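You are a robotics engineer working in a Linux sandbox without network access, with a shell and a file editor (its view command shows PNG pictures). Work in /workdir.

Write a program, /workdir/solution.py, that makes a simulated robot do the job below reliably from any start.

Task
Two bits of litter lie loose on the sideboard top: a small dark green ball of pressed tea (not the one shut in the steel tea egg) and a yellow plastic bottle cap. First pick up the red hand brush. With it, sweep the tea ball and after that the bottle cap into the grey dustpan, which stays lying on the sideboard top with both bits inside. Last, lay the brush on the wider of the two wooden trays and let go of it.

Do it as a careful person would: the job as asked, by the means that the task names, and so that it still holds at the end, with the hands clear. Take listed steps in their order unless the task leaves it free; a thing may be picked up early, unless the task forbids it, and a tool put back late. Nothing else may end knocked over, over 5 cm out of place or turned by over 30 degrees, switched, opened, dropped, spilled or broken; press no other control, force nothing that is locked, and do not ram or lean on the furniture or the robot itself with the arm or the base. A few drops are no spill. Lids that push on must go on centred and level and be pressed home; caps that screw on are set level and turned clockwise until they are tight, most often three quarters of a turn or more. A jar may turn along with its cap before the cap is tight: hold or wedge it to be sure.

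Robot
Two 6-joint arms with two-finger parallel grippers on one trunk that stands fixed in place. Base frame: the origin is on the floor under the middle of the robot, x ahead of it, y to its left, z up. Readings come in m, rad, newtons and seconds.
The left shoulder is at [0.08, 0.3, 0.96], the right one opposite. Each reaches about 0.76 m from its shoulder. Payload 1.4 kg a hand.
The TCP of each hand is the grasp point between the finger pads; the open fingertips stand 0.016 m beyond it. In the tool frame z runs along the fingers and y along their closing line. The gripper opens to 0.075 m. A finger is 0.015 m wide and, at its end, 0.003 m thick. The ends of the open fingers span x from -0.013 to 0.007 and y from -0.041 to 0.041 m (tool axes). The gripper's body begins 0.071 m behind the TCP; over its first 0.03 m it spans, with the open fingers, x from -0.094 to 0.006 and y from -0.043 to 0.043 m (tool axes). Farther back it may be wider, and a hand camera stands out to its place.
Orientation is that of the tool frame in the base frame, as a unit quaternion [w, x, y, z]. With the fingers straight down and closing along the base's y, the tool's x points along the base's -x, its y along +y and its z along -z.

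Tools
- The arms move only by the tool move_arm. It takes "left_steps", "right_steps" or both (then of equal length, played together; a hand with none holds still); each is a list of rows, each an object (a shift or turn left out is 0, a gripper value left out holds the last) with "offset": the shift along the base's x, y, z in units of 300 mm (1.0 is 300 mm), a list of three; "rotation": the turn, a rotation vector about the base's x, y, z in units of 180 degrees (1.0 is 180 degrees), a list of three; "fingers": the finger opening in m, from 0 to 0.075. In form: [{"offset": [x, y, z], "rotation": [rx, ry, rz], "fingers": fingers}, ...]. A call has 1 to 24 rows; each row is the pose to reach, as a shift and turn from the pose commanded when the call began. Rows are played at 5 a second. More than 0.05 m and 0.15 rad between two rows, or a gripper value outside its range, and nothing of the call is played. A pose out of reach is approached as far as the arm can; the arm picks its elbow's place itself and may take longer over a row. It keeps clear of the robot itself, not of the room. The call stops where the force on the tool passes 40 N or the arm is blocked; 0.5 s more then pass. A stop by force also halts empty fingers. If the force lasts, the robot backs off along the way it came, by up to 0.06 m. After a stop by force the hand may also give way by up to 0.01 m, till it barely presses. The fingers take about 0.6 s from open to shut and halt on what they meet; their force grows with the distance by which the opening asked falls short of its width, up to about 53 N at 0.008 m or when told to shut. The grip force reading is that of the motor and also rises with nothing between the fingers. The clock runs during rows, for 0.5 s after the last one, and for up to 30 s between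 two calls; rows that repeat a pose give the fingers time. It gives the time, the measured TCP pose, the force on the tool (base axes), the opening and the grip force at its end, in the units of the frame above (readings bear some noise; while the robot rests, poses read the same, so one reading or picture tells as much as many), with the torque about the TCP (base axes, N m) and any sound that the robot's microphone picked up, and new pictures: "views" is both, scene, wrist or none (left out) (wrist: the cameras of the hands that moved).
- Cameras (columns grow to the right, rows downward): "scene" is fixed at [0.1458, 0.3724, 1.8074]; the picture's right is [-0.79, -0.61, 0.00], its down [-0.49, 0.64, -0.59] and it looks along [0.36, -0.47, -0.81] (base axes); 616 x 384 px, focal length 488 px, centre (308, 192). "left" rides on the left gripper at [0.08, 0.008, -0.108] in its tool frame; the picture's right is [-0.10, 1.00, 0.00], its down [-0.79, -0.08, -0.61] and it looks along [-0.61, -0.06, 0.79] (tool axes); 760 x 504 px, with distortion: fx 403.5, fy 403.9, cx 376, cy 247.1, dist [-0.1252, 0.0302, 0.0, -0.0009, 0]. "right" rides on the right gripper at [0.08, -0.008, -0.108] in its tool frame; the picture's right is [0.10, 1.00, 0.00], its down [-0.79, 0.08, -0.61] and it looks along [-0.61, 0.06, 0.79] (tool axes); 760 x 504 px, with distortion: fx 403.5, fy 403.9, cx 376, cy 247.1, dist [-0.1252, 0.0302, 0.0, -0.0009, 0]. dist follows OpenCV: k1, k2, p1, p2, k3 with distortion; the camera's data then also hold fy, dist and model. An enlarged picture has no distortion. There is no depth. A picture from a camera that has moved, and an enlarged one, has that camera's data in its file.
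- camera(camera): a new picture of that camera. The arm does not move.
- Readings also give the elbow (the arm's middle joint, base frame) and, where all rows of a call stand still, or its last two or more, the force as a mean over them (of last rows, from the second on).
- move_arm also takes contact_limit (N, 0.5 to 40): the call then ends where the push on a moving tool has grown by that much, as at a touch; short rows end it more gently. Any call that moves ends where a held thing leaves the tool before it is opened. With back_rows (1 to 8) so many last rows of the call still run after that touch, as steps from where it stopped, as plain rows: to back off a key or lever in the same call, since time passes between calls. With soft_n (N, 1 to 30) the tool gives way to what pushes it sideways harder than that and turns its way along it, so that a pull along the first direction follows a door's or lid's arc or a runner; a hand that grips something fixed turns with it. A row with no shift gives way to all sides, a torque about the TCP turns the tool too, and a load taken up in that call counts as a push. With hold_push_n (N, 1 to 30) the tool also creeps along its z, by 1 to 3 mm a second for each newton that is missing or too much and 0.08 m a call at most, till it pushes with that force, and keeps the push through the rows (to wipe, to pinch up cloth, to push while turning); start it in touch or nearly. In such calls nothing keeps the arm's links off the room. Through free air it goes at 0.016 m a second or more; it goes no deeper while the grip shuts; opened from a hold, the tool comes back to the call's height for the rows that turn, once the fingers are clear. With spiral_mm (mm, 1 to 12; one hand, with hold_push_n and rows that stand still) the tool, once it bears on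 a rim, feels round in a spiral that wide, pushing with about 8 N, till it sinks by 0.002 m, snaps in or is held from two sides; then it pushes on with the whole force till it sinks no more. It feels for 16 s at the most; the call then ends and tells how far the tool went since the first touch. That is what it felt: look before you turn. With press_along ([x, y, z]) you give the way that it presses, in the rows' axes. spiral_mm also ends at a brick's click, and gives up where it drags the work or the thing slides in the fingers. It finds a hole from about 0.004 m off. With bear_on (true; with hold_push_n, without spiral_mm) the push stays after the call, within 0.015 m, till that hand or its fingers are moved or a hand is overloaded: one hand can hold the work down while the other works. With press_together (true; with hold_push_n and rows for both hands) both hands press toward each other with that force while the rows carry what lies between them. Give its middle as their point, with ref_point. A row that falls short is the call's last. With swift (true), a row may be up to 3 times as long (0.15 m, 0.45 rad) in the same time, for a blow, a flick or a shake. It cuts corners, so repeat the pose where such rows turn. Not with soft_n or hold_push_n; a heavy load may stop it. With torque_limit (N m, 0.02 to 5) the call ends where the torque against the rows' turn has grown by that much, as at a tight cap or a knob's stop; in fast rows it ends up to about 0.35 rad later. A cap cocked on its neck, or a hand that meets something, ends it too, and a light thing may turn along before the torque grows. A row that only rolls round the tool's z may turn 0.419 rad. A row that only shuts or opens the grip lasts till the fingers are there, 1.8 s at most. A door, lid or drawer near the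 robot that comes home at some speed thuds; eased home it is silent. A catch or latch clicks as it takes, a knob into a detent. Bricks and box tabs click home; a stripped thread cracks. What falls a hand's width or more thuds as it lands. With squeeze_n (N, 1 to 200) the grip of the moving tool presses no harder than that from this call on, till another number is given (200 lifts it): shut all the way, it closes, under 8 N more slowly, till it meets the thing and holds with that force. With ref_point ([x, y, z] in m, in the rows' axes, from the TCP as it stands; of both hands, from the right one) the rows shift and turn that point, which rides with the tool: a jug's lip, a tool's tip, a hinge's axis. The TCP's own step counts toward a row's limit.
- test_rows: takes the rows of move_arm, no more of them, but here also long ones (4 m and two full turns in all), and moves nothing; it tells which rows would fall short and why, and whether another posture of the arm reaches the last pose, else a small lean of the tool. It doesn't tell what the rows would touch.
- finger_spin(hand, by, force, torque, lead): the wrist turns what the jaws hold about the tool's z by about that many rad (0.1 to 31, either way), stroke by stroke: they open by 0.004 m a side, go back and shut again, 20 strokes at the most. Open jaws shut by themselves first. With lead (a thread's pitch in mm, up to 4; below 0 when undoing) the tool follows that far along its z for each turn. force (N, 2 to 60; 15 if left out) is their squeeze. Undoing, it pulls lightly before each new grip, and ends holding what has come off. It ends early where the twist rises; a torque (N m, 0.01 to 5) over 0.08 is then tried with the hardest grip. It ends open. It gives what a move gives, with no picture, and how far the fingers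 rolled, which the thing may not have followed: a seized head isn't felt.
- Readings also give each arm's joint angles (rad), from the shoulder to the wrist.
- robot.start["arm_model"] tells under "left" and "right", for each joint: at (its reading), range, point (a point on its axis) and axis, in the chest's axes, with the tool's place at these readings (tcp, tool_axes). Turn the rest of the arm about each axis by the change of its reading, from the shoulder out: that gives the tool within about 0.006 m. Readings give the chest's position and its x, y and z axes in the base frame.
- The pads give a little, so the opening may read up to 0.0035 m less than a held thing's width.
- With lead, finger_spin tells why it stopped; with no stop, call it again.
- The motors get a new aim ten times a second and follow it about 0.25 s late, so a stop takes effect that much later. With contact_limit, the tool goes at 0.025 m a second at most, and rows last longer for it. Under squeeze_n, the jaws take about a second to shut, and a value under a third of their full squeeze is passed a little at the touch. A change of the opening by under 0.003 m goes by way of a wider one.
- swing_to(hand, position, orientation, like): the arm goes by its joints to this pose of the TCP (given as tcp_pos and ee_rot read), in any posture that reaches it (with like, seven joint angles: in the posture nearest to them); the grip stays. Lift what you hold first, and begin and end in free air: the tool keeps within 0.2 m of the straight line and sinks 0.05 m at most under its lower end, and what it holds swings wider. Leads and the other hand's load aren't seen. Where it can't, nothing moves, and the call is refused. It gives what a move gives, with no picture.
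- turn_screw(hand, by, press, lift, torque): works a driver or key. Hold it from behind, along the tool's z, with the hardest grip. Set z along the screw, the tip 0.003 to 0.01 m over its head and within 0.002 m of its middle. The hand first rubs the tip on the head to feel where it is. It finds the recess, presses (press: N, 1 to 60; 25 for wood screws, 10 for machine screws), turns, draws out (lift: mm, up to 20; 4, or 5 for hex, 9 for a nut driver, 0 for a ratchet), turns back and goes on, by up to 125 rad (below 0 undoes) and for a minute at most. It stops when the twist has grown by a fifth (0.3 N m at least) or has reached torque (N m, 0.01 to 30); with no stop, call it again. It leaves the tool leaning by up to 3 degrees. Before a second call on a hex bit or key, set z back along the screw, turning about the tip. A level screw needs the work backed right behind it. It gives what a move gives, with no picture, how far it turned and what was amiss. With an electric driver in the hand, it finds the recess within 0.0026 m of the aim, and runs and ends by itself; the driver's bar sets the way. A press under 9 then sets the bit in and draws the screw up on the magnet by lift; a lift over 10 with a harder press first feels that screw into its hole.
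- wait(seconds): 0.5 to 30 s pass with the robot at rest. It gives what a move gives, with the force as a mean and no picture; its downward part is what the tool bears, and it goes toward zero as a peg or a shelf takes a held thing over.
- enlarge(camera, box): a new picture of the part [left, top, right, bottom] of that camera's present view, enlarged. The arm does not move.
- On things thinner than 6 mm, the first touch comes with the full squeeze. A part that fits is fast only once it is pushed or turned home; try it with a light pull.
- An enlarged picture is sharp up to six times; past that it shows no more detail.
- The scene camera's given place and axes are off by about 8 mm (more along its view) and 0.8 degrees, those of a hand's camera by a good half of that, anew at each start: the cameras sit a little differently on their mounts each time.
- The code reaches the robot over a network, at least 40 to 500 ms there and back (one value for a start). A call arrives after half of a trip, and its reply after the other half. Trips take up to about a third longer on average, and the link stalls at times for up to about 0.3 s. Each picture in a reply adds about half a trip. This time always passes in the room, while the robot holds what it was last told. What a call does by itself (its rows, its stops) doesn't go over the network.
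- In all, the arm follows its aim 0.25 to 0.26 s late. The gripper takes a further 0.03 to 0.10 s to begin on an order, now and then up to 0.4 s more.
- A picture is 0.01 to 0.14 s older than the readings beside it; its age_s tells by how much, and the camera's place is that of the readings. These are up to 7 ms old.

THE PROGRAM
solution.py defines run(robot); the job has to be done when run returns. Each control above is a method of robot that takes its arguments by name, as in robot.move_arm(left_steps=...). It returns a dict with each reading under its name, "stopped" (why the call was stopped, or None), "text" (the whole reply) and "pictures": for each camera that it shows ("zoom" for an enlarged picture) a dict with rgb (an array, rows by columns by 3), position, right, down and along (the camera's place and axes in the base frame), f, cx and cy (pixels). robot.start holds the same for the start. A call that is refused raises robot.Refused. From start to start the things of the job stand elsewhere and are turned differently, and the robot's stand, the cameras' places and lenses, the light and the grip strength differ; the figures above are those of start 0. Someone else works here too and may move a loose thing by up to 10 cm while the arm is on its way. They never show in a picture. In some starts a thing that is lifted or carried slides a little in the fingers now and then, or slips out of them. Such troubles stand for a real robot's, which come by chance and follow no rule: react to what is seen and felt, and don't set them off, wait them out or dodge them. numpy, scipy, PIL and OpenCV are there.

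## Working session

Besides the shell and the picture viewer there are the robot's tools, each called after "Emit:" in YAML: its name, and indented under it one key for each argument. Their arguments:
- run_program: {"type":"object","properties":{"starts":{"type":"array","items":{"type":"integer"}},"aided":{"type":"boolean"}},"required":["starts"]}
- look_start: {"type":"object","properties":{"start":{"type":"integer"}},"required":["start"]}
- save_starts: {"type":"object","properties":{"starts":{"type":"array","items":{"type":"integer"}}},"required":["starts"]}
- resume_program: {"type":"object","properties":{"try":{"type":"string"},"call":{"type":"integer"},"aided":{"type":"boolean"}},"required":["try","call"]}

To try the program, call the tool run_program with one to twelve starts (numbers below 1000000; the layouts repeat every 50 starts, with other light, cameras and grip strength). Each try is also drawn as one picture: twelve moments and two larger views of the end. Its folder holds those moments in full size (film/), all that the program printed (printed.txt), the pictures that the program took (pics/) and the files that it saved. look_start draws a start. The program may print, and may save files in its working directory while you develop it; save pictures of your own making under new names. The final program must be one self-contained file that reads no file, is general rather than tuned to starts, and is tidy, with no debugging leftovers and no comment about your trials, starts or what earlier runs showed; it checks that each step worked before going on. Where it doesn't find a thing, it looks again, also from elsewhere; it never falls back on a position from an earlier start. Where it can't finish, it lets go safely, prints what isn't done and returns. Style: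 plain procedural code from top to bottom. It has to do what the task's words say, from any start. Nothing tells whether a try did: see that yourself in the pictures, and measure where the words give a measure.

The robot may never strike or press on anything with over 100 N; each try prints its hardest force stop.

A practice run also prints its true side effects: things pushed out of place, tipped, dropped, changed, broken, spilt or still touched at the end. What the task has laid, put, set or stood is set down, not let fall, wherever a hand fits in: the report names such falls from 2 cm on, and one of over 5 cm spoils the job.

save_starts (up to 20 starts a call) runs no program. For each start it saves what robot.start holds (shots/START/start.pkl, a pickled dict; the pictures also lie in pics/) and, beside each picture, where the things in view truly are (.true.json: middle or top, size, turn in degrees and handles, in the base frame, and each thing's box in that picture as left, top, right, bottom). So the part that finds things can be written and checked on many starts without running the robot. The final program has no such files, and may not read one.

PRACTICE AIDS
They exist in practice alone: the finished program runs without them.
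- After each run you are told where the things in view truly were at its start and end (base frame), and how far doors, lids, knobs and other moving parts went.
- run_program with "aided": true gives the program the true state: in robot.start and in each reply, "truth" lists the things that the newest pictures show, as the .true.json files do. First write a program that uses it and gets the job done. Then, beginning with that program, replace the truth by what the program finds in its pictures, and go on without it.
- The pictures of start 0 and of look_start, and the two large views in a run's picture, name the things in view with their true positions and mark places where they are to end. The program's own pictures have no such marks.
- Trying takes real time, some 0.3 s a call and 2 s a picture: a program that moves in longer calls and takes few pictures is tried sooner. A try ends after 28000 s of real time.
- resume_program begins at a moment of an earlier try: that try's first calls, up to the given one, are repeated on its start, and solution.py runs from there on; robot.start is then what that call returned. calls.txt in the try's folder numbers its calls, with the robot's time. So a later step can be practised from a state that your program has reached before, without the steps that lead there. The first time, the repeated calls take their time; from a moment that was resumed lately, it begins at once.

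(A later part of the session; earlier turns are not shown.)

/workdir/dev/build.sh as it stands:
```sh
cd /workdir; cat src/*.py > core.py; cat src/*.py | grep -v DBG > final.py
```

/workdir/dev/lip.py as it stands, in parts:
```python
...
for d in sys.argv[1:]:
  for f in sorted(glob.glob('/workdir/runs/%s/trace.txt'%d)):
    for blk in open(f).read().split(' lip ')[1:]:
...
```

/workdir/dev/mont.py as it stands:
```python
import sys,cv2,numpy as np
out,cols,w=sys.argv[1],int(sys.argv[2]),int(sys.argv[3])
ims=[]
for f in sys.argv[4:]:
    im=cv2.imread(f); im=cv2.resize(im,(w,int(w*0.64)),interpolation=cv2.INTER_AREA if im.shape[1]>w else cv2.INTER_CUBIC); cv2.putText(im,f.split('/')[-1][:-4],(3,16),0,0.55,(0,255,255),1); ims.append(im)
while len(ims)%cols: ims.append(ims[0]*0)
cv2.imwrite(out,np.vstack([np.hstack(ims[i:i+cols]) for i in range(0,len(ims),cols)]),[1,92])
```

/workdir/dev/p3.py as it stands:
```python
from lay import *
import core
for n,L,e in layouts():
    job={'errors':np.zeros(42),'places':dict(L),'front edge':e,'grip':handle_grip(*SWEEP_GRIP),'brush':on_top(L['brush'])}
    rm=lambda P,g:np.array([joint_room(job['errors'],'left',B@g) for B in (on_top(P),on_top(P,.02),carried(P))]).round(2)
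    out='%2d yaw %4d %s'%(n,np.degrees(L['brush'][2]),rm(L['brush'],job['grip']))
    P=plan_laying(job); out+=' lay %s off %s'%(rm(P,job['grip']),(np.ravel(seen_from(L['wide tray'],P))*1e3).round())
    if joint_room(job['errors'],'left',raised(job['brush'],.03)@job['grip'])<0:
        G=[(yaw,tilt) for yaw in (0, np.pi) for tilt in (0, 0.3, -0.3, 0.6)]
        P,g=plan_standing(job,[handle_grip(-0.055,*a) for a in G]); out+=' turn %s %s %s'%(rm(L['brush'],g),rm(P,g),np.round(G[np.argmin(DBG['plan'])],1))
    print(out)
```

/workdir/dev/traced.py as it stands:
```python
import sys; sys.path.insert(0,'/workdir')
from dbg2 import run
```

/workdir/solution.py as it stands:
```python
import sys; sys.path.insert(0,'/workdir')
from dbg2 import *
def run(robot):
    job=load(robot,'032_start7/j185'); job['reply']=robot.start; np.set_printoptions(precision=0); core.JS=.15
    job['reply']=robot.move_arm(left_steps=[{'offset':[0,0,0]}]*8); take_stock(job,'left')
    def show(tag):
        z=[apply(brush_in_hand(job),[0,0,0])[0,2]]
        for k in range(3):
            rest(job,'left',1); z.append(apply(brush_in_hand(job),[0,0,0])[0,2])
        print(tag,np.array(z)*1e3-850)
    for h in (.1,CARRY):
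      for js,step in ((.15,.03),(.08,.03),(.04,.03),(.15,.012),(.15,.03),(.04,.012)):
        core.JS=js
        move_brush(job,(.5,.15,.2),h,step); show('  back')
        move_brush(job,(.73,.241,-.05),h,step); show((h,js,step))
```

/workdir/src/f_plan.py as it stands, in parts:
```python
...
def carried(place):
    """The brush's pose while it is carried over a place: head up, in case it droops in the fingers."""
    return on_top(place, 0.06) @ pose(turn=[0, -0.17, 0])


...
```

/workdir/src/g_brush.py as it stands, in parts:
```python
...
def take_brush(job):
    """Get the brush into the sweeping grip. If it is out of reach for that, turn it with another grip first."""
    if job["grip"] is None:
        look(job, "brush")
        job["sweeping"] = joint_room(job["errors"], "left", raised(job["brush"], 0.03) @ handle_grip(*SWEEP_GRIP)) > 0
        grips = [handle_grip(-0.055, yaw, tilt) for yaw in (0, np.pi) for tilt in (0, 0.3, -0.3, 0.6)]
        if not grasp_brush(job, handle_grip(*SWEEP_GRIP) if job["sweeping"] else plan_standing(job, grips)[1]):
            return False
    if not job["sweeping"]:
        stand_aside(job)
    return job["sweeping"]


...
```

```bash
cd /workdir; grep -H " grasp " runs/0{26,27,28,29,32}_*/trace.txt | grep -v "y0 t37" | sed 's|runs/||; s|/trace.txt||' | cut -c1-80
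```

```text
026_start114: 53 grasp [-55.   0.  60.] y-180 t17 l0
026_start126: 53 grasp [-55.   0.  60.] y-180 t0 l0
026_start13: 53 grasp [-55.   0.  60.] y-180 t17 l0
026_start9: 53 grasp [-55.   0.  60.] y-180 t17 l0
027_start102: 53 grasp [-55.   0.  60.] y0 t0 l0
027_start126: 53 grasp [-55.   0.  60.] y-180 t0 l0
027_start13: 53 grasp [-55.   0.  60.] y-180 t17 l0
027_start227: 53 grasp [-55.   0.  60.] y-180 t0 l0
027_start234: 53 grasp [-55.   0.  60.] y-180 t17 l0
032_start10: 53 grasp [-55.   0.  60.] y0 t0 l0
032_start15: 53 grasp [-55.   0.  60.] y-180 t0 l0
032_start17: 53 grasp [-55.   0.  60.] y0 t0 l0
032_start21: 53 grasp [-55.   0.  60.] y-180 t17 l0
032_start6: 53 grasp [-55.   0.  60.] y-180 t17 l0grep: runs/028_*/trace.txt: No such file or directory
```

```bash
cd /workdir; sed -i 's/for tilt in (0, 0.3, -0.3, 0.6)/for tilt in (0, 0.2, 0.4, -0.2)/' src/g_brush.py dev/p3.py; sed -i 's/on_top(place, 0.06) @ pose(turn=\[0, -0.17, 0\])/on_top(place, 0.057) @ pose(turn=[0, -0.15, 0])/' src/f_plan.py; sh dev/build.sh; cd dev; python p3.py | grep turn | cut -c1-12,70-
```

```text
 2 yaw -104 rn [0.22 0.22 0.15] [0.27 0.2  0.15] [ 0.  -0.2]
 6 yaw   94 turn [0.09 0.09 0.03] [0.25 0.18 0.13] [ 0.  -0.2]
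 7 yaw   67 rn [0.25 0.18 0.05] [0.28 0.2  0.15] [3.1 0. ]
 9 yaw  100 turn [0.6  0.52 0.27] [0.16 0.13 0.1 ] [3.1 0.4]
10 yaw   75 turn [0.32 0.25 0.09] [0.17 0.09 0.05] [ 0.  -0.2]
12 yaw -106 turn [0.26 0.26 0.18] [0.3  0.23 0.18] [ 0.  -0.2]
13 yaw   89 rn [ 0.    0.   -0.05] [0.24 0.17 0.12] [ 0.  -0.2]
14 yaw  124 turn [0.62 0.54 0.19] [0.16 0.13 0.1 ] [3.1 0.4]
15 yaw   81 turn [0.42 0.35 0.17] [0.26 0.21 0.16] [3.1 0.2]
17 yaw   79 turn [0.31 0.26 0.07] [0.17 0.09 0.06] [ 0.  -0.2]
19 yaw  -82 turn [0.25 0.18 0.05] [0.31 0.23 0.17] [3.1 0. ]
21 yaw   96 rn [0.59 0.51 0.08] [0.16 0.16 0.13] [3.1 0.4]
23 yaw  -93 rn [0.28 0.2  0.06] [0.26 0.19 0.14] [ 0.  -0.2]
25 yaw   77 turn [0.34 0.31 0.14] [0.23 0.15 0.21] [0 0]
26 yaw  -87 rn [ 0.2   0.12 -0.04] [0.11 0.02 0.11] [0 0]
27 yaw   97 turn [0.59 0.51 0.27] [0.16 0.16 0.14] [3.1 0.4]
28 yaw   80 rn [0.43 0.36 0.12] [0.16 0.13 0.1 ] [3.1 0.4]
30 yaw   75 rn [0.29 0.22 0.1 ] [0.16 0.13 0.1 ] [3.1 0.4]
31 yaw   78 turn [ 0.04  0.04 -0.06] [0.2  0.13 0.12] [ 0.  -0.2]
34 yaw -126 turn [0.56 0.48 0.22] [0.16 0.16 0.13] [3.1 0.4]
```

```bash
cd /workdir; sed -i 's/for tilt in (0, 0.2, 0.4, -0.2)/for tilt in (0, 0.3, -0.3, 0.45)/' src/g_brush.py dev/p3.py; sh dev/build.sh; cp dev/traced.py solution.py
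```

```text
(no output)
```

Emit:
run_program:
  starts: [7,113,31,14,28,26,152,184,12,29,22,23]
  aided: true

```text
start 7: the program ran to its end; ended at 282 s after 219 calls; force stops 0; side effects: none; picture: runs/038_start7/film.png
truly, at the start (base frame, m): hand brush middle [0.473, 0.187, 0.889], turned 67.0 degrees; pressed tea nugget middle [0.694, 0.0, 0.859], turned 20.0 degrees; dustpan middle [0.568, -0.294, 0.882], turned 77.0 degrees; lid middle [0.57, -0.02, 0.856], turned -90.0 degrees; wide wooden tray middle [0.746, 0.247, 0.859], turned -170.0 degrees; middle left sideboard drawer middle [0.587, -0.289, 0.715], slid to 0.0 (shut 0.0, open 0.32); far left sideboard drawer middle [0.587, 0.194, 0.715], slid to 0.0 (shut 0.0, open 0.32)
truly, at the end (base frame, m): hand brush middle [0.733, 0.232, 0.897], turned 8.0 degrees; pressed tea nugget middle [0.575, -0.241, 0.863], turned 35.0 degrees; dustpan middle [0.566, -0.295, 0.882], turned 77.0 degrees; lid middle [0.544, -0.233, 0.86], turned -84.0 degrees; wide wooden tray middle [0.746, 0.247, 0.859], turned -170.0 degrees; narrow wooden tray middle [0.852, -0.107, 0.859], turned -105.0 degrees
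truly, parts that move: middle left sideboard drawer slides from 0 (shut) to 320 (open) mm: 0 at the start, 0 to 0 on the way, 0 at the end; far left sideboard drawer slides from 0 (shut) to 320 (open) mm: 0 at the start, 0 to 0 on the way, 0 at the end
Done.

start 113: the program ran to its end; ended at 403 s after 311 calls; force stops 0; side effects: none; picture: runs/038_start113/film.png
truly, at the start (base frame, m): hand brush middle [0.462, 0.081, 0.889], turned 89.0 degrees; pressed tea nugget middle [0.582, -0.047, 0.859], turned -45.0 degrees; dustpan middle [0.59, -0.358, 0.882], turned 90.0 degrees; lid middle [0.52, -0.12, 0.856], turned -90.0 degrees; wide wooden tray middle [0.745, 0.18, 0.859], turned 65.0 degrees; middle left sideboard drawer middle [0.537, -0.389, 0.715], slid to 0.0 (shut 0.0, open 0.32); far left sideboard drawer middle [0.537, 0.094, 0.715], slid to 0.0 (shut 0.0, open 0.32); narrow wooden tray middle [0.802, -0.207, 0.859], turned -105.0 degrees; torn wrapper scrap middle [0.809, -0.145, 0.86], its own corners [[0.812, -0.157, 0.858], [0.793, -0.149, 0.858], [0.805, -0.142, 0.861], [0.822, -0.132, 0.858]], 100% lying open
truly, at the end (base frame, m): hand brush middle [0.706, 0.188, 0.897], turned 17.0 degrees; pressed tea nugget middle [0.592, -0.331, 0.862], turned 39.0 degrees; dustpan middle [0.589, -0.361, 0.882], turned 91.0 degrees; lid middle [0.569, -0.307, 0.86], turned -85.0 degrees; wide wooden tray middle [0.745, 0.18, 0.859], turned 64.0 degrees; narrow wooden tray middle [0.802, -0.207, 0.859], turned -105.0 degrees; glass middle [0.898, -0.424, 0.893], turned -90.0 degrees; empty tea wrapper middle [0.829, -0.181, 0.862], its own corners [[0.799, -0.169, 0.858], [0.806, -0.22, 0.862], [0.875, -0.202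, 0.87], [0.859, -0.138, 0.861]], 100% lying open; torn wrapper scrap middle [0.809, -0.145, 0.86], its own corners [[0.812, -0.157, 0.858], [0.793, -0.149, 0.858], [0.805, -0.142, 0.861], [0.822, -0.132, 0.858]], 100% lying open
truly, parts that move: middle left sideboard drawer slides from 0 (shut) to 320 (open) mm: 0 at the start, 0 to 0 on the way, 0 at the end; far left sideboard drawer slides from 0 (shut) to 320 (open) mm: 0 at the start, 0 to 0 on the way, 0 at the end
Done.

start 31: the program ran to its end; ended at 375 s after 264 calls; force stops 0; side effects: none; picture: runs/038_start31/film.png
truly, at the start (base frame, m): hand brush middle [0.424, 0.021, 0.889], turned 78.0 degrees; pressed tea nugget middle [0.65, -0.025, 0.859], turned 77.0 degrees; dustpan middle [0.59, -0.308, 0.882], turned 90.0 degrees; lid middle [0.52, -0.07, 0.856], turned -90.0 degrees; wide wooden tray middle [0.67, 0.254, 0.859], turned 52.0 degrees; middle left sideboard drawer middle [0.537, -0.339, 0.715], slid to 0.0 (shut 0.0, open 0.32); far left sideboard drawer middle [0.537, 0.144, 0.715], slid to 0.0 (shut 0.0, open 0.32); narrow wooden tray middle [0.802, -0.157, 0.859], turned -105.0 degrees
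truly, at the end (base frame, m): hand brush middle [0.655, 0.241, 0.897], turned 45.0 degrees; pressed tea nugget middle [0.557, -0.281, 0.862], turned 82.0 degrees; dustpan middle [0.59, -0.311, 0.882], turned 90.0 degrees; lid middle [0.556, -0.249, 0.86], turned -53.0 degrees; wide wooden tray middle [0.67, 0.254, 0.859], turned 52.0 degrees; narrow wooden tray middle [0.802, -0.157, 0.859], turned -105.0 degrees; glass middle [0.898, -0.374, 0.893], turned -90.0 degrees; empty tea wrapper middle [0.829, -0.131, 0.862], its own corners [[0.799, -0.119, 0.858], [0.806, -0.17, 0.862], [0.875, -0.152, 0.87], [0.859, -0.088, 0.861]], 100% lying open; torn wrapper scrap middle [0.809, -0.095, 0.86], its own corners [[0.812, -0.107, 0.858], [0.793, -0.099, 0.858], [0.805, -0.092, 0.861], [0.822, -0.082, 0.858]], 100% lying open
truly, parts that move: middle left sideboard drawer slides from 0 (shut) to 320 (open) mm: 0 at the start, 0 to 0 on the way, 0 at the end; far left sideboard drawer slides from 0 (shut) to 320 (open) mm: 0 at the start, 0 to 0 on the way, 0 at the end
Done.

start 14: the program ran to its end; ended at 522 s after 313 calls; force stops 0; side effects: none; picture: runs/038_start14/film.png
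truly, at the start (base frame, m): hand brush middle [0.454, 0.205, 0.889], turned 124.0 degrees; pressed tea nugget middle [0.637, -0.001, 0.859], turned 154.0 degrees; dustpan middle [0.494, -0.308, 0.882], turned -3.0 degrees; lid middle [0.52, -0.07, 0.856], turned -90.0 degrees; wide wooden tray middle [0.7, 0.29, 0.859], turned -110.0 degrees; middle left sideboard drawer middle [0.537, -0.339, 0.715], slid to 0.0 (shut 0.0, open 0.32); far left sideboard drawer middle [0.537, 0.144, 0.715], slid to 0.0 (shut 0.0, open 0.32); narrow wooden tray middle [0.802, -0.157, 0.859], turned -105.0 degrees
truly, at the end (base frame, m): hand brush middle [0.678, 0.271, 0.897], turned 47.0 degrees; pressed tea nugget middle [0.51, -0.303, 0.862], turned 49.0 degrees; dustpan middle [0.488, -0.308, 0.882], turned -3.0 degrees; lid middle [0.538, -0.296, 0.86], turned -153.0 degrees; wide wooden tray middle [0.7, 0.29, 0.859], turned -110.0 degrees; narrow wooden tray middle [0.802, -0.157, 0.859], turned -105.0 degrees; torn wrapper scrap middle [0.809, -0.095, 0.86], its own corners [[0.812, -0.107, 0.858], [0.793, -0.099, 0.858], [0.805, -0.092, 0.861], [0.822, -0.082, 0.858]], 100% lying open; empty tea wrapper middle [0.829, -0.131, 0.862], its own corners [[0.799, -0.119, 0.858], [0.806, -0.17, 0.862], [0.875, -0.152, 0.87], [0.859, -0.088, 0.861]], 100% lying open
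truly, parts that move: middle left sideboard drawer slides from 0 (shut) to 320 (open) mm: 0 at the start, 0 to 0 on the way, 0 at the end; far left sideboard drawer slides from 0 (shut) to 320 (open) mm: 0 at the start, 0 to 0 on the way, 0 at the end
Done.

start 28: the program ran to its end; ended at 453 s after 378 calls; force stops 0; side effects: none; picture: runs/038_start28/film.png
truly, at the start (base frame, m): hand brush middle [0.423, 0.092, 0.889], turned 80.0 degrees; pressed tea nugget middle [0.613, -0.025, 0.859], turned -58.0 degrees; dustpan middle [0.504, -0.364, 0.882], turned 90.0 degrees; lid middle [0.52, -0.07, 0.856], turned -90.0 degrees; wide wooden tray middle [0.722, 0.237, 0.859], turned 123.0 degrees; middle left sideboard drawer middle [0.537, -0.339, 0.715], slid to 0.0 (shut 0.0, open 0.32); far left sideboard drawer middle [0.537, 0.144, 0.715], slid to 0.0 (shut 0.0, open 0.32); narrow wooden tray middle [0.802, -0.157, 0.859], turned -105.0 degrees
truly, at the end (base frame, m): hand brush middle [0.708, 0.247, 0.897], turned -42.0 degrees; pressed tea nugget middle [0.44, -0.335, 0.862], turned 68.0 degrees; dustpan middle [0.504, -0.365, 0.882], turned 90.0 degrees; lid middle [0.485, -0.332, 0.86], turned -75.0 degrees; wide wooden tray middle [0.722, 0.237, 0.859], turned 123.0 degrees; middle left sideboard drawer middle [0.537, -0.339, 0.715], slid to 0.0 (shut 0.0, open 0.32); far left sideboard drawer middle [0.537, 0.144, 0.715], slid to 0.0 (shut 0.0, open 0.32)
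truly, parts that move: middle left sideboard drawer slides from 0 (shut) to 320 (open) mm: 0 at the start, 0 to 0 on the way, 0 at the end; far left sideboard drawer slides from 0 (shut) to 320 (open) mm: 0 at the start, 0 to 0 on the way, 0 at the end
Done.

start 26: the program ran to its end; ended at 376 s after 322 calls; force stops 0; side effects: none; picture: runs/038_start26/film.png
truly, at the start (base frame, m): hand brush middle [0.504, 0.307, 0.889], turned -87.0 degrees; pressed tea nugget middle [0.645, -0.001, 0.859], turned -40.0 degrees; dustpan middle [0.69, -0.308, 0.882], turned 90.0 degrees; lid middle [0.62, -0.07, 0.856], turned -90.0 degrees; wide wooden tray middle [0.777, 0.272, 0.859], turned 102.0 degrees; middle left sideboard drawer middle [0.637, -0.339, 0.715], slid to 0.0 (shut 0.0, open 0.32)
truly, at the end (base frame, m): hand brush middle [0.728, 0.272, 0.897], turned -23.0 degrees; pressed tea nugget middle [0.617, -0.278, 0.862], turned -29.0 degrees; dustpan middle [0.689, -0.312, 0.882], turned 90.0 degrees; lid middle [0.665, -0.264, 0.86], turned -53.0 degrees; wide wooden tray middle [0.777, 0.272, 0.859], turned 102.0 degrees; middle left sideboard drawer middle [0.637, -0.339, 0.715], slid to 0.0 (shut 0.0, open 0.32); narrow wooden tray middle [0.902, -0.157, 0.859], turned -105.0 degrees; far left sideboard drawer middle [0.637, 0.144, 0.715], slid to 0.0 (shut 0.0, open 0.32); glass middle [0.998, -0.374, 0.893], turned -90.0 degrees; empty tea wrapper middle [0.929, -0.131, 0.862], its own corners [[0.899, -0.119, 0.858], [0.906, -0.17, 0.862], [0.975, -0.152, 0.87], [0.959, -0.088, 0.861]], 100% lying open; torn wrapper scrap middle [0.909, -0.095, 0.86], its own corners [[0.912, -0.107, 0.858], [0.893, -0.099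, 0.858], [0.905, -0.092, 0.861], [0.922, -0.082, 0.858]], 100% lying open
truly, parts that move: middle left sideboard drawer slides from 0 (shut) to 320 (open) mm: 0 at the start, 0 to 0 on the way, 0 at the end; far left sideboard drawer slides from 0 (shut) to 320 (open) mm: 0 at the start, 0 to 0 on the way, 0 at the end
Done.

start 152: the program ran to its end; ended at 436 s after 292 calls; force stops 0; side effects: none; picture: runs/038_start152/film.png
truly, at the start (base frame, m): hand brush middle [0.451, 0.312, 0.889], turned -104.0 degrees; pressed tea nugget middle [0.542, 0.061, 0.859], turned -96.0 degrees; dustpan middle [0.59, -0.258, 0.882], turned 90.0 degrees; lid middle [0.52, -0.02, 0.856], turned -90.0 degrees; wide wooden tray middle [0.702, 0.248, 0.859], turned -180.0 degrees; middle left sideboard drawer middle [0.537, -0.289, 0.715], slid to 0.0 (shut 0.0, open 0.32); narrow wooden tray middle [0.802, -0.107, 0.859], turned -105.0 degrees
truly, at the end (base frame, m): hand brush middle [0.687, 0.245, 0.897], turned 0.0 degrees; pressed tea nugget middle [0.582, -0.212, 0.863], turned -91.0 degrees; dustpan middle [0.588, -0.26, 0.882], turned 90.0 degrees; lid middle [0.619, -0.22, 0.86], turned -47.0 degrees; wide wooden tray middle [0.702, 0.248, 0.859], turned -180.0 degrees; narrow wooden tray middle [0.802, -0.107, 0.859], turned -105.0 degrees; glass middle [0.898, -0.324, 0.893], turned -90.0 degrees; empty tea wrapper middle [0.829, -0.081, 0.862], its own corners [[0.799, -0.069, 0.858], [0.806, -0.12, 0.862], [0.875, -0.102, 0.87], [0.859, -0.038, 0.861]], 100% lying open; torn wrapper scrap middle [0.809, -0.045, 0.86], its own corners [[0.812, -0.057, 0.858], [0.793, -0.049, 0.858], [0.805, -0.042, 0.861],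 [0.822, -0.032, 0.858]], 100% lying open
truly, parts that move: middle left sideboard drawer slides from 0 (shut) to 320 (open) mm: 0 at the start, 0 to 0 on the way, 0 at the end; far left sideboard drawer slides from 0 (shut) to 320 (open) mm: 0 at the start, 0 to 0 on the way, 0 at the end
Done.

start 184: the program ran to its end; ended at 360 s after 293 calls; force stops 0; side effects: none; picture: runs/038_start184/film.png
truly, at the start (base frame, m): hand brush middle [0.45, 0.262, 0.889], turned -126.0 degrees; pressed tea nugget middle [0.519, 0.002, 0.859], turned 2.0 degrees; dustpan middle [0.59, -0.308, 0.882], turned 90.0 degrees; lid middle [0.52, -0.07, 0.856], turned -90.0 degrees; wide wooden tray middle [0.727, 0.196, 0.859], turned -125.0 degrees; middle left sideboard drawer middle [0.537, -0.339, 0.715], slid to 0.0 (shut 0.0, open 0.32); far left sideboard drawer middle [0.537, 0.144, 0.715], slid to 0.0 (shut 0.0, open 0.32); narrow wooden tray middle [0.802, -0.157, 0.859], turned -105.0 degrees
truly, at the end (base frame, m): hand brush middle [0.693, 0.194, 0.897], turned 19.0 degrees; pressed tea nugget middle [0.547, -0.258, 0.863], turned 15.0 degrees; dustpan middle [0.589, -0.309, 0.882], turned 90.0 degrees; lid middle [0.602, -0.268, 0.86], turned -83.0 degrees; wide wooden tray middle [0.727, 0.196, 0.859], turned -125.0 degrees; narrow wooden tray middle [0.802, -0.157, 0.859], turned -105.0 degrees; glass middle [0.898, -0.374, 0.893], turned -90.0 degrees; empty tea wrapper middle [0.829, -0.131, 0.862], its own corners [[0.799, -0.119, 0.858], [0.806, -0.17, 0.862], [0.875, -0.152, 0.87], [0.859, -0.088, 0.861]], 100% lying open; torn wrapper scrap middle [0.809, -0.095, 0.86], its own corners [[0.812, -0.107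, 0.858], [0.793, -0.099, 0.858], [0.805, -0.092, 0.861], [0.822, -0.082, 0.858]], 100% lying open
truly, parts that move: middle left sideboard drawer slides from 0 (shut) to 320 (open) mm: 0 at the start, 0 to 0 on the way, 0 at the end; far left sideboard drawer slides from 0 (shut) to 320 (open) mm: 0 at the start, 0 to 0 on the way, 0 at the end
Done.

start 12: the program ran to its end; ended at 328 s after 252 calls; force stops 0; side effects: none; picture: runs/038_start12/film.png
truly, at the start (base frame, m): hand brush middle [0.428, 0.287, 0.889], turned -106.0 degrees; pressed tea nugget middle [0.645, -0.049, 0.859], turned 18.0 degrees; dustpan middle [0.59, -0.308, 0.882], turned 90.0 degrees; lid middle [0.52, -0.07, 0.856], turned -90.0 degrees; wide wooden tray middle [0.685, 0.217, 0.859], turned -42.0 degrees; middle left sideboard drawer middle [0.537, -0.339, 0.715], slid to 0.0 (shut 0.0, open 0.32); narrow wooden tray middle [0.802, -0.157, 0.859], turned -105.0 degrees
truly, at the end (base frame, m): hand brush middle [0.676, 0.228, 0.897], turned -41.0 degrees; pressed tea nugget middle [0.561, -0.29, 0.862], turned 26.0 degrees; dustpan middle [0.592, -0.312, 0.882], turned 89.0 degrees; lid middle [0.559, -0.261, 0.86], turned -48.0 degrees; wide wooden tray middle [0.685, 0.217, 0.859], turned -42.0 degrees; narrow wooden tray middle [0.802, -0.157, 0.859], turned -105.0 degrees; glass middle [0.898, -0.374, 0.893], turned -90.0 degrees; empty tea wrapper middle [0.829, -0.131, 0.862], its own corners [[0.799, -0.119, 0.858], [0.806, -0.17, 0.862], [0.875, -0.152, 0.87], [0.859, -0.088, 0.861]], 100% lying open; torn wrapper scrap middle [0.809, -0.095, 0.86], its own corners [[0.812, -0.107, 0.858], [0.793, -0.099, 0.858], [0.805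, -0.092, 0.861], [0.822, -0.082, 0.858]], 100% lying open
truly, parts that move: middle left sideboard drawer slides from 0 (shut) to 320 (open) mm: 0 at the start, 0 to 0 on the way, 0 at the end; far left sideboard drawer slides from 0 (shut) to 320 (open) mm: 0 at the start, 0 to 0 on the way, 0 at the end
Done.

start 29: the program ran to its end; ended at 572 s after 490 calls; force stops 0; side effects: none; picture: runs/038_start29/film.png
truly, at the start (base frame, m): hand brush middle [0.451, 0.306, 0.889], turned -80.0 degrees; pressed tea nugget middle [0.64, -0.023, 0.859], turned -54.0 degrees; dustpan middle [0.501, -0.254, 0.882], turned 3.0 degrees; lid middle [0.52, -0.02, 0.856], turned -90.0 degrees; wide wooden tray middle [0.7, 0.34, 0.859], turned -138.0 degrees; narrow wooden tray middle [0.802, -0.107, 0.859], turned -105.0 degrees; glass middle [0.898, -0.324, 0.893], turned -90.0 degrees; empty tea wrapper middle [0.829, -0.081, 0.862], its own corners [[0.799, -0.069, 0.858], [0.806, -0.12, 0.862], [0.875, -0.102, 0.87], [0.859, -0.038, 0.861]], 100% lying open
truly, at the end (base frame, m): hand brush middle [0.69, 0.33, 0.897], turned 36.0 degrees; pressed tea nugget middle [0.527, -0.256, 0.862], turned -87.0 degrees; dustpan middle [0.495, -0.252, 0.882], turned 4.0 degrees; lid middle [0.549, -0.231, 0.86], turned -155.0 degrees; wide wooden tray middle [0.7, 0.34, 0.859], turned -138.0 degrees; narrow wooden tray middle [0.802, -0.107, 0.859], turned -105.0 degrees; torn wrapper scrap middle [0.809, -0.045, 0.86], its own corners [[0.812, -0.057, 0.858], [0.793, -0.049, 0.858], [0.805, -0.042, 0.861], [0.822, -0.032, 0.858]], 100% lying open; empty tea wrapper middle [0.829, -0.081, 0.862], its own corners [[0.799, -0.069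, 0.858], [0.806, -0.12, 0.862], [0.875, -0.102, 0.87], [0.859, -0.038, 0.861]], 100% lying open
truly, parts that move: far left sideboard drawer slides from 0 (shut) to 320 (open) mm: 0 at the start, 0 to 0 on the way, 0 at the end; middle left sideboard drawer slides from 0 (shut) to 320 (open) mm: 0 at the start, 0 to 0 on the way, 0 at the end
Giving up: cannot find the dustpan
Could not sweep in the tea ball.
Giving up: cannot find the dustpan
Could not leave the dustpan where it lay.
Done.

start 22: the program ran to its end; ended at 961 s after 862 calls; force stops 0; side effects: none; picture: runs/038_start22/film.png
truly, at the start (base frame, m): hand brush middle [0.41, 0.255, 0.889], turned -92.0 degrees; pressed tea nugget middle [0.408, -0.054, 0.859], turned -24.0 degrees; dustpan middle [0.435, -0.272, 0.882], turned 0.0 degrees; lid middle [0.47, -0.07, 0.856], turned -90.0 degrees; wide wooden tray middle [0.625, 0.283, 0.859], turned 88.0 degrees; middle left sideboard drawer middle [0.487, -0.339, 0.715], slid to 0.0 (shut 0.0, open 0.32); narrow wooden tray middle [0.752, -0.157, 0.859], turned -105.0 degrees; torn wrapper scrap middle [0.759, -0.095, 0.86], its own corners [[0.762, -0.107, 0.858], [0.743, -0.099, 0.858], [0.755, -0.092, 0.861], [0.772, -0.082, 0.858]], 100% lying open; empty tea wrapper middle [0.779, -0.131, 0.862], its own corners [[0.749, -0.119, 0.858], [0.756, -0.17, 0.862], [0.825, -0.152, 0.87], [0.809, -0.088, 0.861]], 100% lying open; glass middle [0.848, -0.374, 0.893], turned -90.0 degrees
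truly, at the end (base frame, m): hand brush middle [0.603, 0.265, 0.897], turned 59.0 degrees; pressed tea nugget middle [0.483, -0.211, 0.863], turned -104.0 degrees; dustpan middle [0.429, -0.27, 0.882], turned 1.0 degrees; lid middle [0.461, -0.254, 0.86], turned -168.0 degrees; wide wooden tray middle [0.625, 0.283, 0.859], turned 88.0 degrees; far left sideboard drawer middle [0.487, 0.144, 0.715], slid to 0.0 (shut 0.0, open 0.32); milk jug middle [0.375, -0.875, 0.9], turned 0.0 degrees; torn wrapper scrap middle [0.759, -0.095, 0.86], its own corners [[0.762, -0.107, 0.858], [0.743, -0.099, 0.858], [0.755, -0.092, 0.861], [0.772, -0.082, 0.858]], 100% lying open; narrow wooden tray middle [0.752, -0.157, 0.859], turned -105.0 degrees; empty tea wrapper middle [0.779, -0.131, 0.862], its own corners [[0.749, -0.119, 0.858], [0.756, -0.17, 0.862], [0.825, -0.152, 0.87], [0.809, -0.088, 0.861]], 100% lying open
truly, parts that move: middle left sideboard drawer slides from 0 (shut) to 320 (open) mm: 0 at the start, 0 to 0 on the way, 0 at the end; far left sideboard drawer slides from 0 (shut) to 320 (open) mm: 0 at the start, 0 to 0 on the way, 0 at the end; middle right sideboard drawer slides from 0 (shut) to 320 (open) mm: 0 at the start, 0 to 0 on the way, 0 at the end
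Could not sweep in the tea ball.
Could not leave the dustpan where it lay.
Not done: sweep in the tea ball; sweep in the bottle cap; leave the dustpan where it lay.

start 23: the program ran to its end; ended at 395 s after 295 calls; force stops 0; side effects: none; picture: runs/038_start23/film.png
truly, at the start (base frame, m): hand brush middle [0.49, 0.287, 0.889], turned -93.0 degrees; pressed tea nugget middle [0.558, 0.029, 0.859], turned 147.0 degrees; dustpan middle [0.59, -0.308, 0.882], turned 90.0 degrees; lid middle [0.52, -0.07, 0.856], turned -90.0 degrees; wide wooden tray middle [0.672, 0.252, 0.859], turned 106.0 degrees; middle left sideboard drawer middle [0.537, -0.339, 0.715], slid to 0.0 (shut 0.0, open 0.32); narrow wooden tray middle [0.802, -0.157, 0.859], turned -105.0 degrees
truly, at the end (base frame, m): hand brush middle [0.653, 0.263, 0.897], turned -53.0 degrees; pressed tea nugget middle [0.575, -0.264, 0.863], turned 98.0 degrees; dustpan middle [0.589, -0.311, 0.882], turned 90.0 degrees; lid middle [0.614, -0.273, 0.86], turned -69.0 degrees; wide wooden tray middle [0.672, 0.252, 0.859], turned 106.0 degrees; narrow wooden tray middle [0.802, -0.157, 0.859], turned -105.0 degrees; glass middle [0.898, -0.374, 0.893], turned -90.0 degrees; empty tea wrapper middle [0.829, -0.131, 0.862], its own corners [[0.799, -0.119, 0.858], [0.806, -0.17, 0.862], [0.875, -0.152, 0.87], [0.859, -0.088, 0.861]], 100% lying open; torn wrapper scrap middle [0.809, -0.095, 0.86], its own corners [[0.812, -0.107, 0.858], [0.793, -0.099, 0.858], [0.805, -0.092, 0.861], [0.822, -0.082, 0.858]], 100% lying open
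truly, parts that move: middle left sideboard drawer slides from 0 (shut) to 320 (open) mm: 0 at the start, 0 to 0 on the way, 0 at the end; far left sideboard drawer slides from 0 (shut) to 320 (open) mm: 0 at the start, 0 to 0 on the way, 0 at the end
Done.
```

```bash
cd /workdir; grep -v "tilt0 f0 pan\|^...  *grip" runs/038_start29/trace.txt | cut -c1-130 | head -60
```

```text
  0 SURVEY
 51  brush (451 298 -81) s[95.  0. 26.  0. -1. 13. 31. 52.  0. 97. 26.  8.  0.  6.  0. 41.] err (0 -8 -1) tilt0 f0
 51  dustpan (664 -253 2) s[ 4. 38. 22. 27. 32.  3. 19. 24.  8.  7. 27. 30. 47.  9. 33. 36.] err (-8 -8 -1) tilt0 f0
 51  wide tray (700 332 -138) s[69.  0.  0.  0. 22. 45.  0. 42. 10. 29. 27. 49.  0. 45.  0. 26.] err (0 -8 0) tilt0 f0
 51  narrow tray (795 -117 -105) s[62. 28. 21.  9. 27. 41. 47. 35. 13. 11. 41. 30. 37. 45. 48. 42.]
 55 brush (449 300 -81) s[97.  5.  0.] err (-2 -6 -1) tilt0 f0
 55 grasp [-75.   0.  61.] y0 t37 l0
 62  brush (450 297 -81) s[86. 89.  0.] err (-1 -9 -1) tilt0 f0
 78 SWEEP_IN tea ball
 82   dustpan (665 -251 2) s[38. -1.  0.] err (-7 -6 -1) tilt0 f0
 88   dustpan (665 -252 2) s[26. -1. 25.] err (-8 -7 -1) tilt0 f0
 95   dustpan NOT SEEN s[24. -1. 15.] true (670 -244 3) tilt0 f-1
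100   dustpan NOT SEEN s[23. 23. 17.] true (670 -244 3) tilt0 f-1
105   dustpan NOT SEEN s[24. 17.  9.] true (670 -244 3) tilt0 f-1
110   dustpan NOT SEEN s[24.  0.  7.] true (670 -244 3) tilt0 f-1
115   dustpan NOT SEEN s[ 0. 21.  0.] true (670 -245 3) tilt0 f-1
115 LEAVE_PAN
119  dustpan NOT SEEN s[23. -0. 11.] true (670 -245 3) tilt0 f-1
124  dustpan NOT SEEN s[23. 19. 15.] true (670 -245 3) tilt0 f0
129  dustpan NOT SEEN s[24. 17. 11.] true (670 -245 3) tilt0 f0
134  dustpan NOT SEEN s[24.  0. 14.] true (670 -245 3) tilt0 f0
139  dustpan NOT SEEN s[ 0. 21.  0.] true (670 -245 3) tilt0 f0
139 LAY_BRUSH
148  wide tray (700 333 42) s[68. 47.  0.] err (0 -7 180) tilt0 f0
153  wide tray (700 333 42) s[54. 46.  0.] err (0 -7 180) tilt0 f0
153  stand (689 327 36)
161 LAY_BRUSH
165  brush (690 324 36) s[98. 10.  0.] err (1 -11 -1) tilt0 f8
165  wide tray (700 333 -138) s[63. 46.  0.] err (0 -7 0) tilt0 f0
169 dustpan NOT SEEN s[24.  1. 11.] true (670 -245 3) tilt0 f0
174 dustpan NOT SEEN s[23.  5. 11.] true (670 -245 3) tilt0 f0
179 dustpan NOT SEEN s[23. 19. 15.] true (670 -245 3) tilt0 f0
184 dustpan NOT SEEN s[24.  0. 11.] true (670 -245 3) tilt0 f0
189 dustpan (658 -254 2) s[20. 27. 28.] err (-12 -9 -1) tilt0 f0
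189 SWEEP_IN tea ball
193  brush (686 324 36) s[99.  2.  0.] err (-3 -11 -1) tilt0 f8
193  grasp [-75.   0.  61.] y0 t37 l0
199   brush (688 327 36) s[100.  82.   0.] err (-1 -8 -1) tilt0 f8
215   dustpan NOT SEEN s[24.  0. 14.] true (670 -245 3) tilt0 f0
220   dustpan NOT SEEN s[24. 13. 10.] true (670 -245 3) tilt0 f0
225   dustpan (663 -250 3) s[26. 18.  9.] err (-8 -5 0) tilt0 f0
231   dustpan (661 -252 2) s[29. 20. 38.] err (-9 -7 -1) tilt0 f0
238   dustpan (659 -251 3) s[25. 15. 11.] err (-8 -6 0) tilt0 f-1
239  pinched True w2.6 [-218.   60.   38.] y-90 t11 l0
252  plan 3 tea ball (634 -33 -31) [ 58. 225.] pan (556 -123 72)
258 SWEEP_IN tea ball
262  wide tray (701 334 -138) s[64. 14.  0.] err (1 -6 0) tilt0 f0
267  stand (582 61 -31)
273 SWEEP_IN tea ball
277  brush (579 63 -31) s[64. 73.  0.] err (-4 -10 -1) tilt0 f0
277  grasp [-75.   0.  61.] y0 t37 l0
283   brush (579 63 -31) s[60. 91.  0.] err (-4 -10 -1) tilt0 f0
300  plan 3 tea ball (634 -37 -31) [ 60. 222.] pan (556 -123 72)
340  pushed floor -1 
341 SWEEP_IN tea ball
345  tea ball (524 -231 0) s[100.  97. 100.] err (-4 -12 0) tilt0 f4 pan [-112.   -4.]
345 SWEEP_IN bottle cap
349  tea ball (524 -231 0) s[100.  97.  99.] err (-4 -12 0) tilt0 f4 pan [-113.   -4.]
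349  plan 3 bottle cap (516 -25 -83) [ 77. -47.] pan False
355 SWEEP_IN bottle cap
```

```bash
cd /workdir; cat runs/038_start22/trace.txt | cut -c1-120 | sed -n '1,62p'
```

```text
  0 SURVEY
 51  brush (405 251 -92) s[ 98.   0.  26.   0.   0.   0.   0.  87.   0. 100.  26.  32.   0.   0.  24.  65.] err (-5 -4 0
 51  dustpan (597 -274 0) s[-1. 40. 19. 31. 27.  0.  9. 15. 19.  0. 16. 22. 46. 25. 32. 30.] err (-10 -2 0) tilt0 f0
 51  wide tray (619 280 -92) s[83.  0. 21.  0. 19. 54. 25. 42. 29. 52. 28. 47.  0. 51.  0. 39.] err (-6 -3 180) tilt0 f0
 51  tea ball (402 -56 0) s[ 99.  12. 100.   5.  99.  99.  69. 100.  48.  11.  88. 100.  14. 100.   9.  99.] err (-6 -2 
 51  bottle cap (462 -72 0) s[100. 100. 100.   0. 100. 100. 100. 100. 100. 100. 100. 100. 100. 100. 100.  91.] err (-8 -
 51  narrow tray (741 -160 -106) s[19. 38. 31. 23. 21. 35. 51. 26. 14.  7. 48. 37. 34. 38. 39. 28.]
 55 brush (404 250 -92) s[99. -1.  0.] err (-6 -5 0) tilt0 f0
 55 grasp [-75.   0.  61.] y0 t37 l0
 62  brush (403 250 -92) s[40. 91.  0.] err (-7 -5 0) tilt0 f0
 76  grip [-73.   2.  61.] y0 t37 l0 w21.6 agree 171 h44 true f29 t8 err [-7. -4.  1.]
 76 SWEEP_IN tea ball
 80   dustpan (597 -272 0) s[42. 18.  1.] err (-9 0 0) tilt0 f0
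 86   dustpan (597 -271 1) s[33. 17. 26.] err (-9 1 1) tilt0 f0
 93   dustpan (594 -269 1) s[31. 16. 18.] err (-9 0 0) tilt0 f-1
 94  pinched True w2.9 [-218.   60.   38.] y-90 t11 l0
 98  tea ball (402 -60 0) s[100.  13.   3.] err (-6 -6 0) tilt0 f0 pan [-187.  213.]
 98  bottle cap (461 -70 0) s[100.  41.   0.] err (-9 0 0) tilt0 f0 pan [-128.  203.]
109  plan 15 bottle cap (461 -70 -11) [  15. -118.] pan False
116  grip [-74.   1.  61.] y0 t42 l0 w21.6 agree 173 h47 true f39 t3 err [-6. -4.  1.] panerr (-9 -2 0)
116  bottle cap (461 -70 0) s[100. 100.   0.] err (-9 0 0) tilt0 f0 pan [96. 77.]
137  pushed floor 0 
138 SWEEP_IN tea ball
142  tea ball (402 -57 0) s[100.  99.   0.] err (-6 -3 0) tilt0 f0 pan [ 90. 138.]
142  bottle cap (484 51 0) s[100.  92.   0.] err (-8 -1 0) tilt0 f0 pan [218.  94.]
142  plan 3 tea ball (402 -57 -105) [ 71. -86.] pan False
148  grip [-74.   1.  61.] y0 t44 l0 w21.6 agree 115 h52 true f36 t7 err [-8. -3. -0.] panerr (-9 -1 0)
148  tea ball (398 -73 0) s[10. 97.  0.] err (-10 -19 0) tilt0 f0 pan [ 74. 136.]
148 SWEEP_IN tea ball
152  tea ball (398 -73 0) s[10. 97.  0.] err (-10 -19 0) tilt0 f0 pan [ 73. 136.]
152  bottle cap (479 50 0) s[ 96. 100.   0.] err (-13 -2 0) tilt0 f0 pan [215.  98.]
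152  plan 3 tea ball (398 -73 -104) [ 86. -95.] pan False
158  grip [-73.   2.  61.] y0 t43 l0 w21.6 agree 105 h57 true f36 t9 err [-9. -5.  0.] panerr (-9 -1 0)
158  tea ball (398 -75 0) s[ 9. 95.  0.] err (-10 -21 0) tilt0 f0 pan [ 72. 136.]
178  pushed floor -1 
179 SWEEP_IN tea ball
183  tea ball (491 -85 0) s[10. 92.  4.] err (-10 -15 0) tilt0 f0 pan [92. 44.]
183  bottle cap (486 47 0) s[100. 100.   0.] err (-6 -5 0) tilt0 f0 pan [215.  91.]
183  plan 1 tea ball (491 -85 -18) [ 44. 201.] pan (504 -186 72)
190  grip [-74.   1.  60.] y0 t43 l0 w21.6 agree 131 h55 true f34 t9 err [-6. -5.  0.] panerr (-8 -1 0)
190  tea ball (500 -77 0) s[  9. 100.   3.] err (-1 -7 0) tilt0 f0 pan [102.  38.]
223  pushed floor -1 
224 SWEEP_IN tea ball
228  tea ball (426 -271 0) s[ 82.  95. 100.] err (1 0 0) tilt0 f4 pan [-106.   48.]
228  bottle cap (484 51 0) s[100.  87.   0.] err (-8 -1 0) tilt0 f0 pan [218.  94.]
228 SWEEP_IN bottle cap
232  tea ball (425 -271 0) s[81. 97. 99.] err (0 0 0) tilt0 f4 pan [-106.   48.]
232  bottle cap (484 51 0) s[100.  88.   0.] err (-8 -1 0) tilt0 f0 pan [218.  94.]
232  plan 3 bottle cap (484 51 12) [ 71. 134.] pan False
240  grip [-74.   1.  61.] y0 t43 l0 w21.6 agree 109 h58 true f37 t9 err [-4. -2.  1.] panerr (-8 -1 0)
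240  bottle cap (484 52 0) s[86. 86.  0.] err (-8 0 0) tilt0 f0 pan [219.  95.]
264  pushed floor -1 
265 SWEEP_IN bottle cap
269  tea ball (421 -274 0) s[100.   6. 100.] err (-4 -3 0) tilt0 f4 pan [-110.   51.]
269  bottle cap (512 -84 0) s[100.  85.   0.] err (-8 -4 0) tilt0 f0 pan [99. 25.]
269  plan 1 bottle cap (512 -84 -18) [ 64. 209.] pan (504 -186 72)
277  grip [-74.   1.  61.] y0 t43 l0 w21.6 agree 145 h59 true f37 t9 err [-5. -3.  1.] panerr (-8 -1 0)
277  bottle cap (511 -80 0) s[65. 86.  0.] err (-9 0 0) tilt0 f0 pan [103.  26.]
290  pushed floor -1 flick [  6. 209. 209.]
291 SWEEP_IN bottle cap
295  tea ball (422 -276 0) s[37. 94. 98.] err (2 2 0) tilt0 f4 pan [-112.   49.]
295  bottle cap (450 -315 0) s[100.  94. 100.] err (-4 -2 0) tilt0 f3 pan [-140.   11.]
```

```bash
cd /workdir; cat runs/038_start22/trace.txt | cut -c1-120 | sed -n '63,100p'; grep -h " grip " runs/038_start*/trace.txt | awk '{print}' | sed 's/.*\] y/y/; s/ err.*//' | awk '{printf "%s %s %s %s %s %s| ", $2,$6,$7,$9,$10,""} NR%5==0{print ""}'
```

```text
295 LEAVE_PAN
307 LEAVE_PAN
311  dustpan (589 -271 0) s[36. -0. 53.] err (-11 -4 -1) tilt0 f0
311 LAY_BRUSH
319  wide tray (619 279 -93) s[82. 20.  0.] err (-6 -4 179) tilt0 f0
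324  grip [-73.   1.  61.] y0 t52 l0 w21.6 agree 151 h37 true f39 t2 err [-3. -1. -2.]
324  wide tray (619 280 -92) s[67. 58.  0.] err (-6 -3 -180) tilt0 f0
324  stand (600 267 60)
332 LAY_BRUSH
336  brush (608 267 61) s[91. 45.  0.] err (3 -2 0) tilt0 f8
336  wide tray (619 280 89) s[70. 52.  0.] err (-6 -3 1) tilt0 f0
340 dustpan (490 -203 18) s[33.  0.  0.] err (-110 64 17) tilt0 f0
340 tea ball (478 -216 0) s[  6.   0. 100.] err (-5 -5 0) tilt0 f4 pan [-16.  -8.]
340 bottle cap (453 -258 0) s[  9.   0. 100.] err (-8 -4 0) tilt0 f3 pan [-52. -41.]
340 SWEEP_IN tea ball
344  brush (609 267 61) s[93. 45.  0.] err (4 -2 0) tilt0 f8
344  grasp [-55.   0.  60.] y180 t-17 l0
351   brush (601 264 60) s[55. 65.  0.] err (-4 -5 -1) tilt0 f8
364   grip [-58.  -0.  57.] y180 t-18 l0 w21.6 agree 118 h55 true f42 t9 err [-3. -3. -6.]
368  wide tray (619 280 89) s[56. 27.  0.] err (-6 -3 1) tilt0 f0
368  tea ball (477 -216 0) s[  4.   0. 100.] err (-6 -5 0) tilt0 f4 pan [-16.  -8.]
368  bottle cap (453 -258 0) s[  9.   0. 100.] err (-8 -4 0) tilt0 f3 pan [-52. -40.]
373  grip [-58.  -0.  57.] y180 t-18 l0 w21.6 agree 118 h49 true f34 t9 err [-4. -5. -5.]
373  stand (561 33 28)
380 SWEEP_IN tea ball
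384  brush (558 33 29) s[67. 59.  0.] err (-5 -2 -1) tilt0 f0
384  grasp [-55.   0.  60.] y180 t-17 l0
390   brush (558 33 29) s[53. 59.  0.] err (-5 -2 -1) tilt0 f0
404   grip [-57.  -1.  59.] y180 t-18 l0 w21.6 agree 108 h54 true f32 t9 err [-5. -3.  2.]
408  wide tray (619 279 -93) s[80. 11.  0.] err (-6 -4 179) tilt0 f0
408  tea ball (475 -219 0) s[  4. 100. 100.] err (-8 -8 0) tilt0 f4 pan [-20. -10.]
408  bottle cap (451 -260 0) s[  5. 100. 100.] err (-10 -6 0) tilt0 f3 pan [-54. -41.]
413  grip [-57.  -1.  59.] y180 t-18 l0 w21.6 agree 108 h46 true f25 t9 err [-6. -4.  1.]
413  stand (558 33 28)
418 SWEEP_IN tea ball
422  brush (557 31 28) s[65. 59.  0.] err (-5 -2 0) tilt0 f0
422  grasp [-75.   0.  61.] y0 t37 l0
429   brush (556 30 28) s[66. 88.  0.] err (-6 -3 0) tilt0 f0
t-17 195 h55 f34 t8 | t-17 170 h52 f31 t8 | t37 186 h55 f35 t8 | t38 182 h53 f32 t8 | t38 203 h53 f33 t8 | 
t38 184 h59 f37 t9 | t46 113 h39 f34 t1 | t-17 168 h55 f34 t9 | t-17 167 h55 f33 t9 | t38 192 h54 f34 t9 | 
t37 193 h53 f35 t8 | t37 184 h57 f36 t9 | t38 211 h49 f34 t7 | t18 148 h56 f40 t8 | t18 135 h50 f33 t8 | 
t38 152 h54 f34 t9 | t38 142 h56 f34 t9 | t38 179 h54 f34 t8 | t43 144 h48 f40 t4 | t43 144 h55 f33 t9 | 
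t45 100 h48 f33 t6 | t17 151 h55 f36 t8 | t17 143 h51 f32 t8 | t37 195 h55 f36 t8 | t37 199 h55 f38 t8 | 
t37 189 h54 f37 t8 | t37 186 h55 f37 t8 | t38 177 h49 f35 t7 | t17 150 h54 f36 t8 | t18 131 h52 f32 t9 | 
t37 180 h56 f36 t9 | t37 158 h53 f33 t8 | t37 154 h56 f34 t9 | t37 115 h54 f36 t8 | t38 128 h49 f35 t7 | 
t37 171 h44 f29 t8 | t42 173 h47 f39 t3 | t44 115 h52 f36 t7 | t43 105 h57 f36 t9 | t43 131 h55 f34 t9 | 
t43 109 h58 f37 t9 | t43 145 h59 f37 t9 | t52 151 h37 f39 t2 | t-18 118 h55 f42 t9 | t-18 118 h49 f34 t9 | 
t-18 108 h54 f32 t9 | t-18 108 h46 f25 t9 | t37 174 h57 f38 t8 | t44 157 h42 f44 t1 | t-18 123 h55 f35 t9 | 
t-17 165 h52 f31 t9 | t37 136 h54 f36 t8 | t37 179 h55 f37 t8 | t38 183 h54 f36 t8 | t38 186 h55 f37 t8 | 
t38 188 h49 f33 t7 | t0 165 h55 f36 t8 | t1 165 h54 f35 t8 | t37 179 h58 f35 t8 | t38 200 h53 f34 t7 | 
t39 236 h50 f34 t7 | t38 185 h58 f33 t10 | t38 177 h54 f34 t8 | t38 184 h51 f32 t7 | t-17 215 h54 f30 t9 | 
t-17 191 h54 f29 t9 | t37 144 h56 f36 t9 | t38 190 h54 f35 t8 | t43 175 h49 f42 t3 | t52 173 h40 f33 t3 | 
t53 170 h47 f31 t6 | t37 196 h56 f36 t8 | t40 175 h54 f41 t5 | t43 162 h49 f39 t5 | t47 155 h44 f40 t3 | 
t37 194 h49 f33 t9 | t52 135 h14 f10 t8 | t38 132 h53 f34 t8 | t54 196 h15 f17 t8 | t54 177 h43 f29 t6 | 
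t37 199 h55 f35 t8 | t37 173 h54 f37 t8 | t47 176 h39 f41 t1 | t47 145 h50 f34 t7 | t37 193 h59 f39 t8 | 
t37 191 h53 f36 t7 | t37 155 h57 f36 t9 | t43 171 h41 f42 t1 | t-18 188 h55 f36 t8 | t-16 190 h53 f36 t8 | 
t38 173 h58 f35 t9 | t38 163 h53 f32 t8 | t38 145 h59 f35 t9 | t38 110 h51 f33 t7 | t37 160 h49 f35 t9 | 
t38 166 h53 f36 t8 | t38 156 h53 f31 t8 | t42 119 h45 f36 t5 | 
```

```bash
cd /workdir; ls runs/038_start22/pics | head -400 | grep -v json | tr '\n' ' ' | cut -c1-1500; echo; sed -n '336,341p' runs/038_start22/calls.txt
```

```text
000_left.png 000_right.png 000_scene.png 007_scene.png 008_zoom.png 009_zoom.png 010_zoom.png 013_right.png 017_right.png 021_right.png 025_right.png 029_right.png 033_right.png 040_left.png 044_left.png 048_left.png 052_left.png 055_left.png 059_left.png 063_left.png 069_zoom.png 070_left.png 071_right.png 077_zoom.png 078_left.png 079_right.png 084_zoom.png 085_left.png 086_right.png 093_zoom.png 094_left.png 095_right.png 097_zoom.png 098_left.png 099_right.png 104_zoom.png 105_left.png 106_right.png 112_zoom.png 113_left.png 114_right.png 117_zoom.png 118_left.png 119_right.png 139_zoom.png 140_left.png 141_right.png 167_zoom.png 168_left.png 169_right.png 174_zoom.png 175_left.png 176_right.png 178_zoom.png 179_left.png 180_right.png 185_zoom.png 186_left.png 187_right.png 211_zoom.png 212_left.png 213_right.png 219_zoom.png 220_left.png 221_right.png 259_zoom.png 260_left.png 261_right.png 263_zoom.png 264_left.png 265_right.png 272_zoom.png 273_left.png 274_right.png 302_zoom.png 303_left.png 304_right.png 311_zoom.png 312_left.png 313_right.png 330_zoom.png 331_left.png 332_right.png 347_zoom.png 348_left.png 349_right.png 355_zoom.png 356_left.png 357_right.png 360_zoom.png 361_left.png 362_right.png 373_zoom.png 374_left.png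 375_right.png 377_zoom.png 378_left.png 379_right.png 381_zoom.png 382_left.png 383_right.png 389_zoom.png 390_left.png 391_right.png 396_zoom.png 397_left.png 398_right.png 402_zoom.png 403_left.png 404_right.png 406_zoom.png 407_left.png 408_r

336 429.9 s camera
337 432.4 s move_arm
338 432.4 s enlarge
339 432.6 s camera
340 432.8 s camera
341 434.7 s move_arm
```

```bash
cd /workdir; ls runs/038_start29/pics | grep zoom.png | head -12 | tr '\n' ' '; P=runs/038_start22/pics; Q=runs/038_start29/pics; z=$(ls $Q | grep zoom.png | sed -n 10p | cut -c1-3); python dev/mont.py dev/a.png 3 500 $P/381_zoom.png $P/382_left.png $P/383_right.png $Q/${z}_zoom.png $Q/$((10#$z+1))_left.png $Q/$((10#$z+2))_right.png
```

```text
008_zoom.png 009_zoom.png 010_zoom.png 069_zoom.png 077_zoom.png 086_zoom.png 095_zoom.png 099_zoom.png 106_zoom.png 114_zoom.png 120_zoom.png 125_zoom.png 
```

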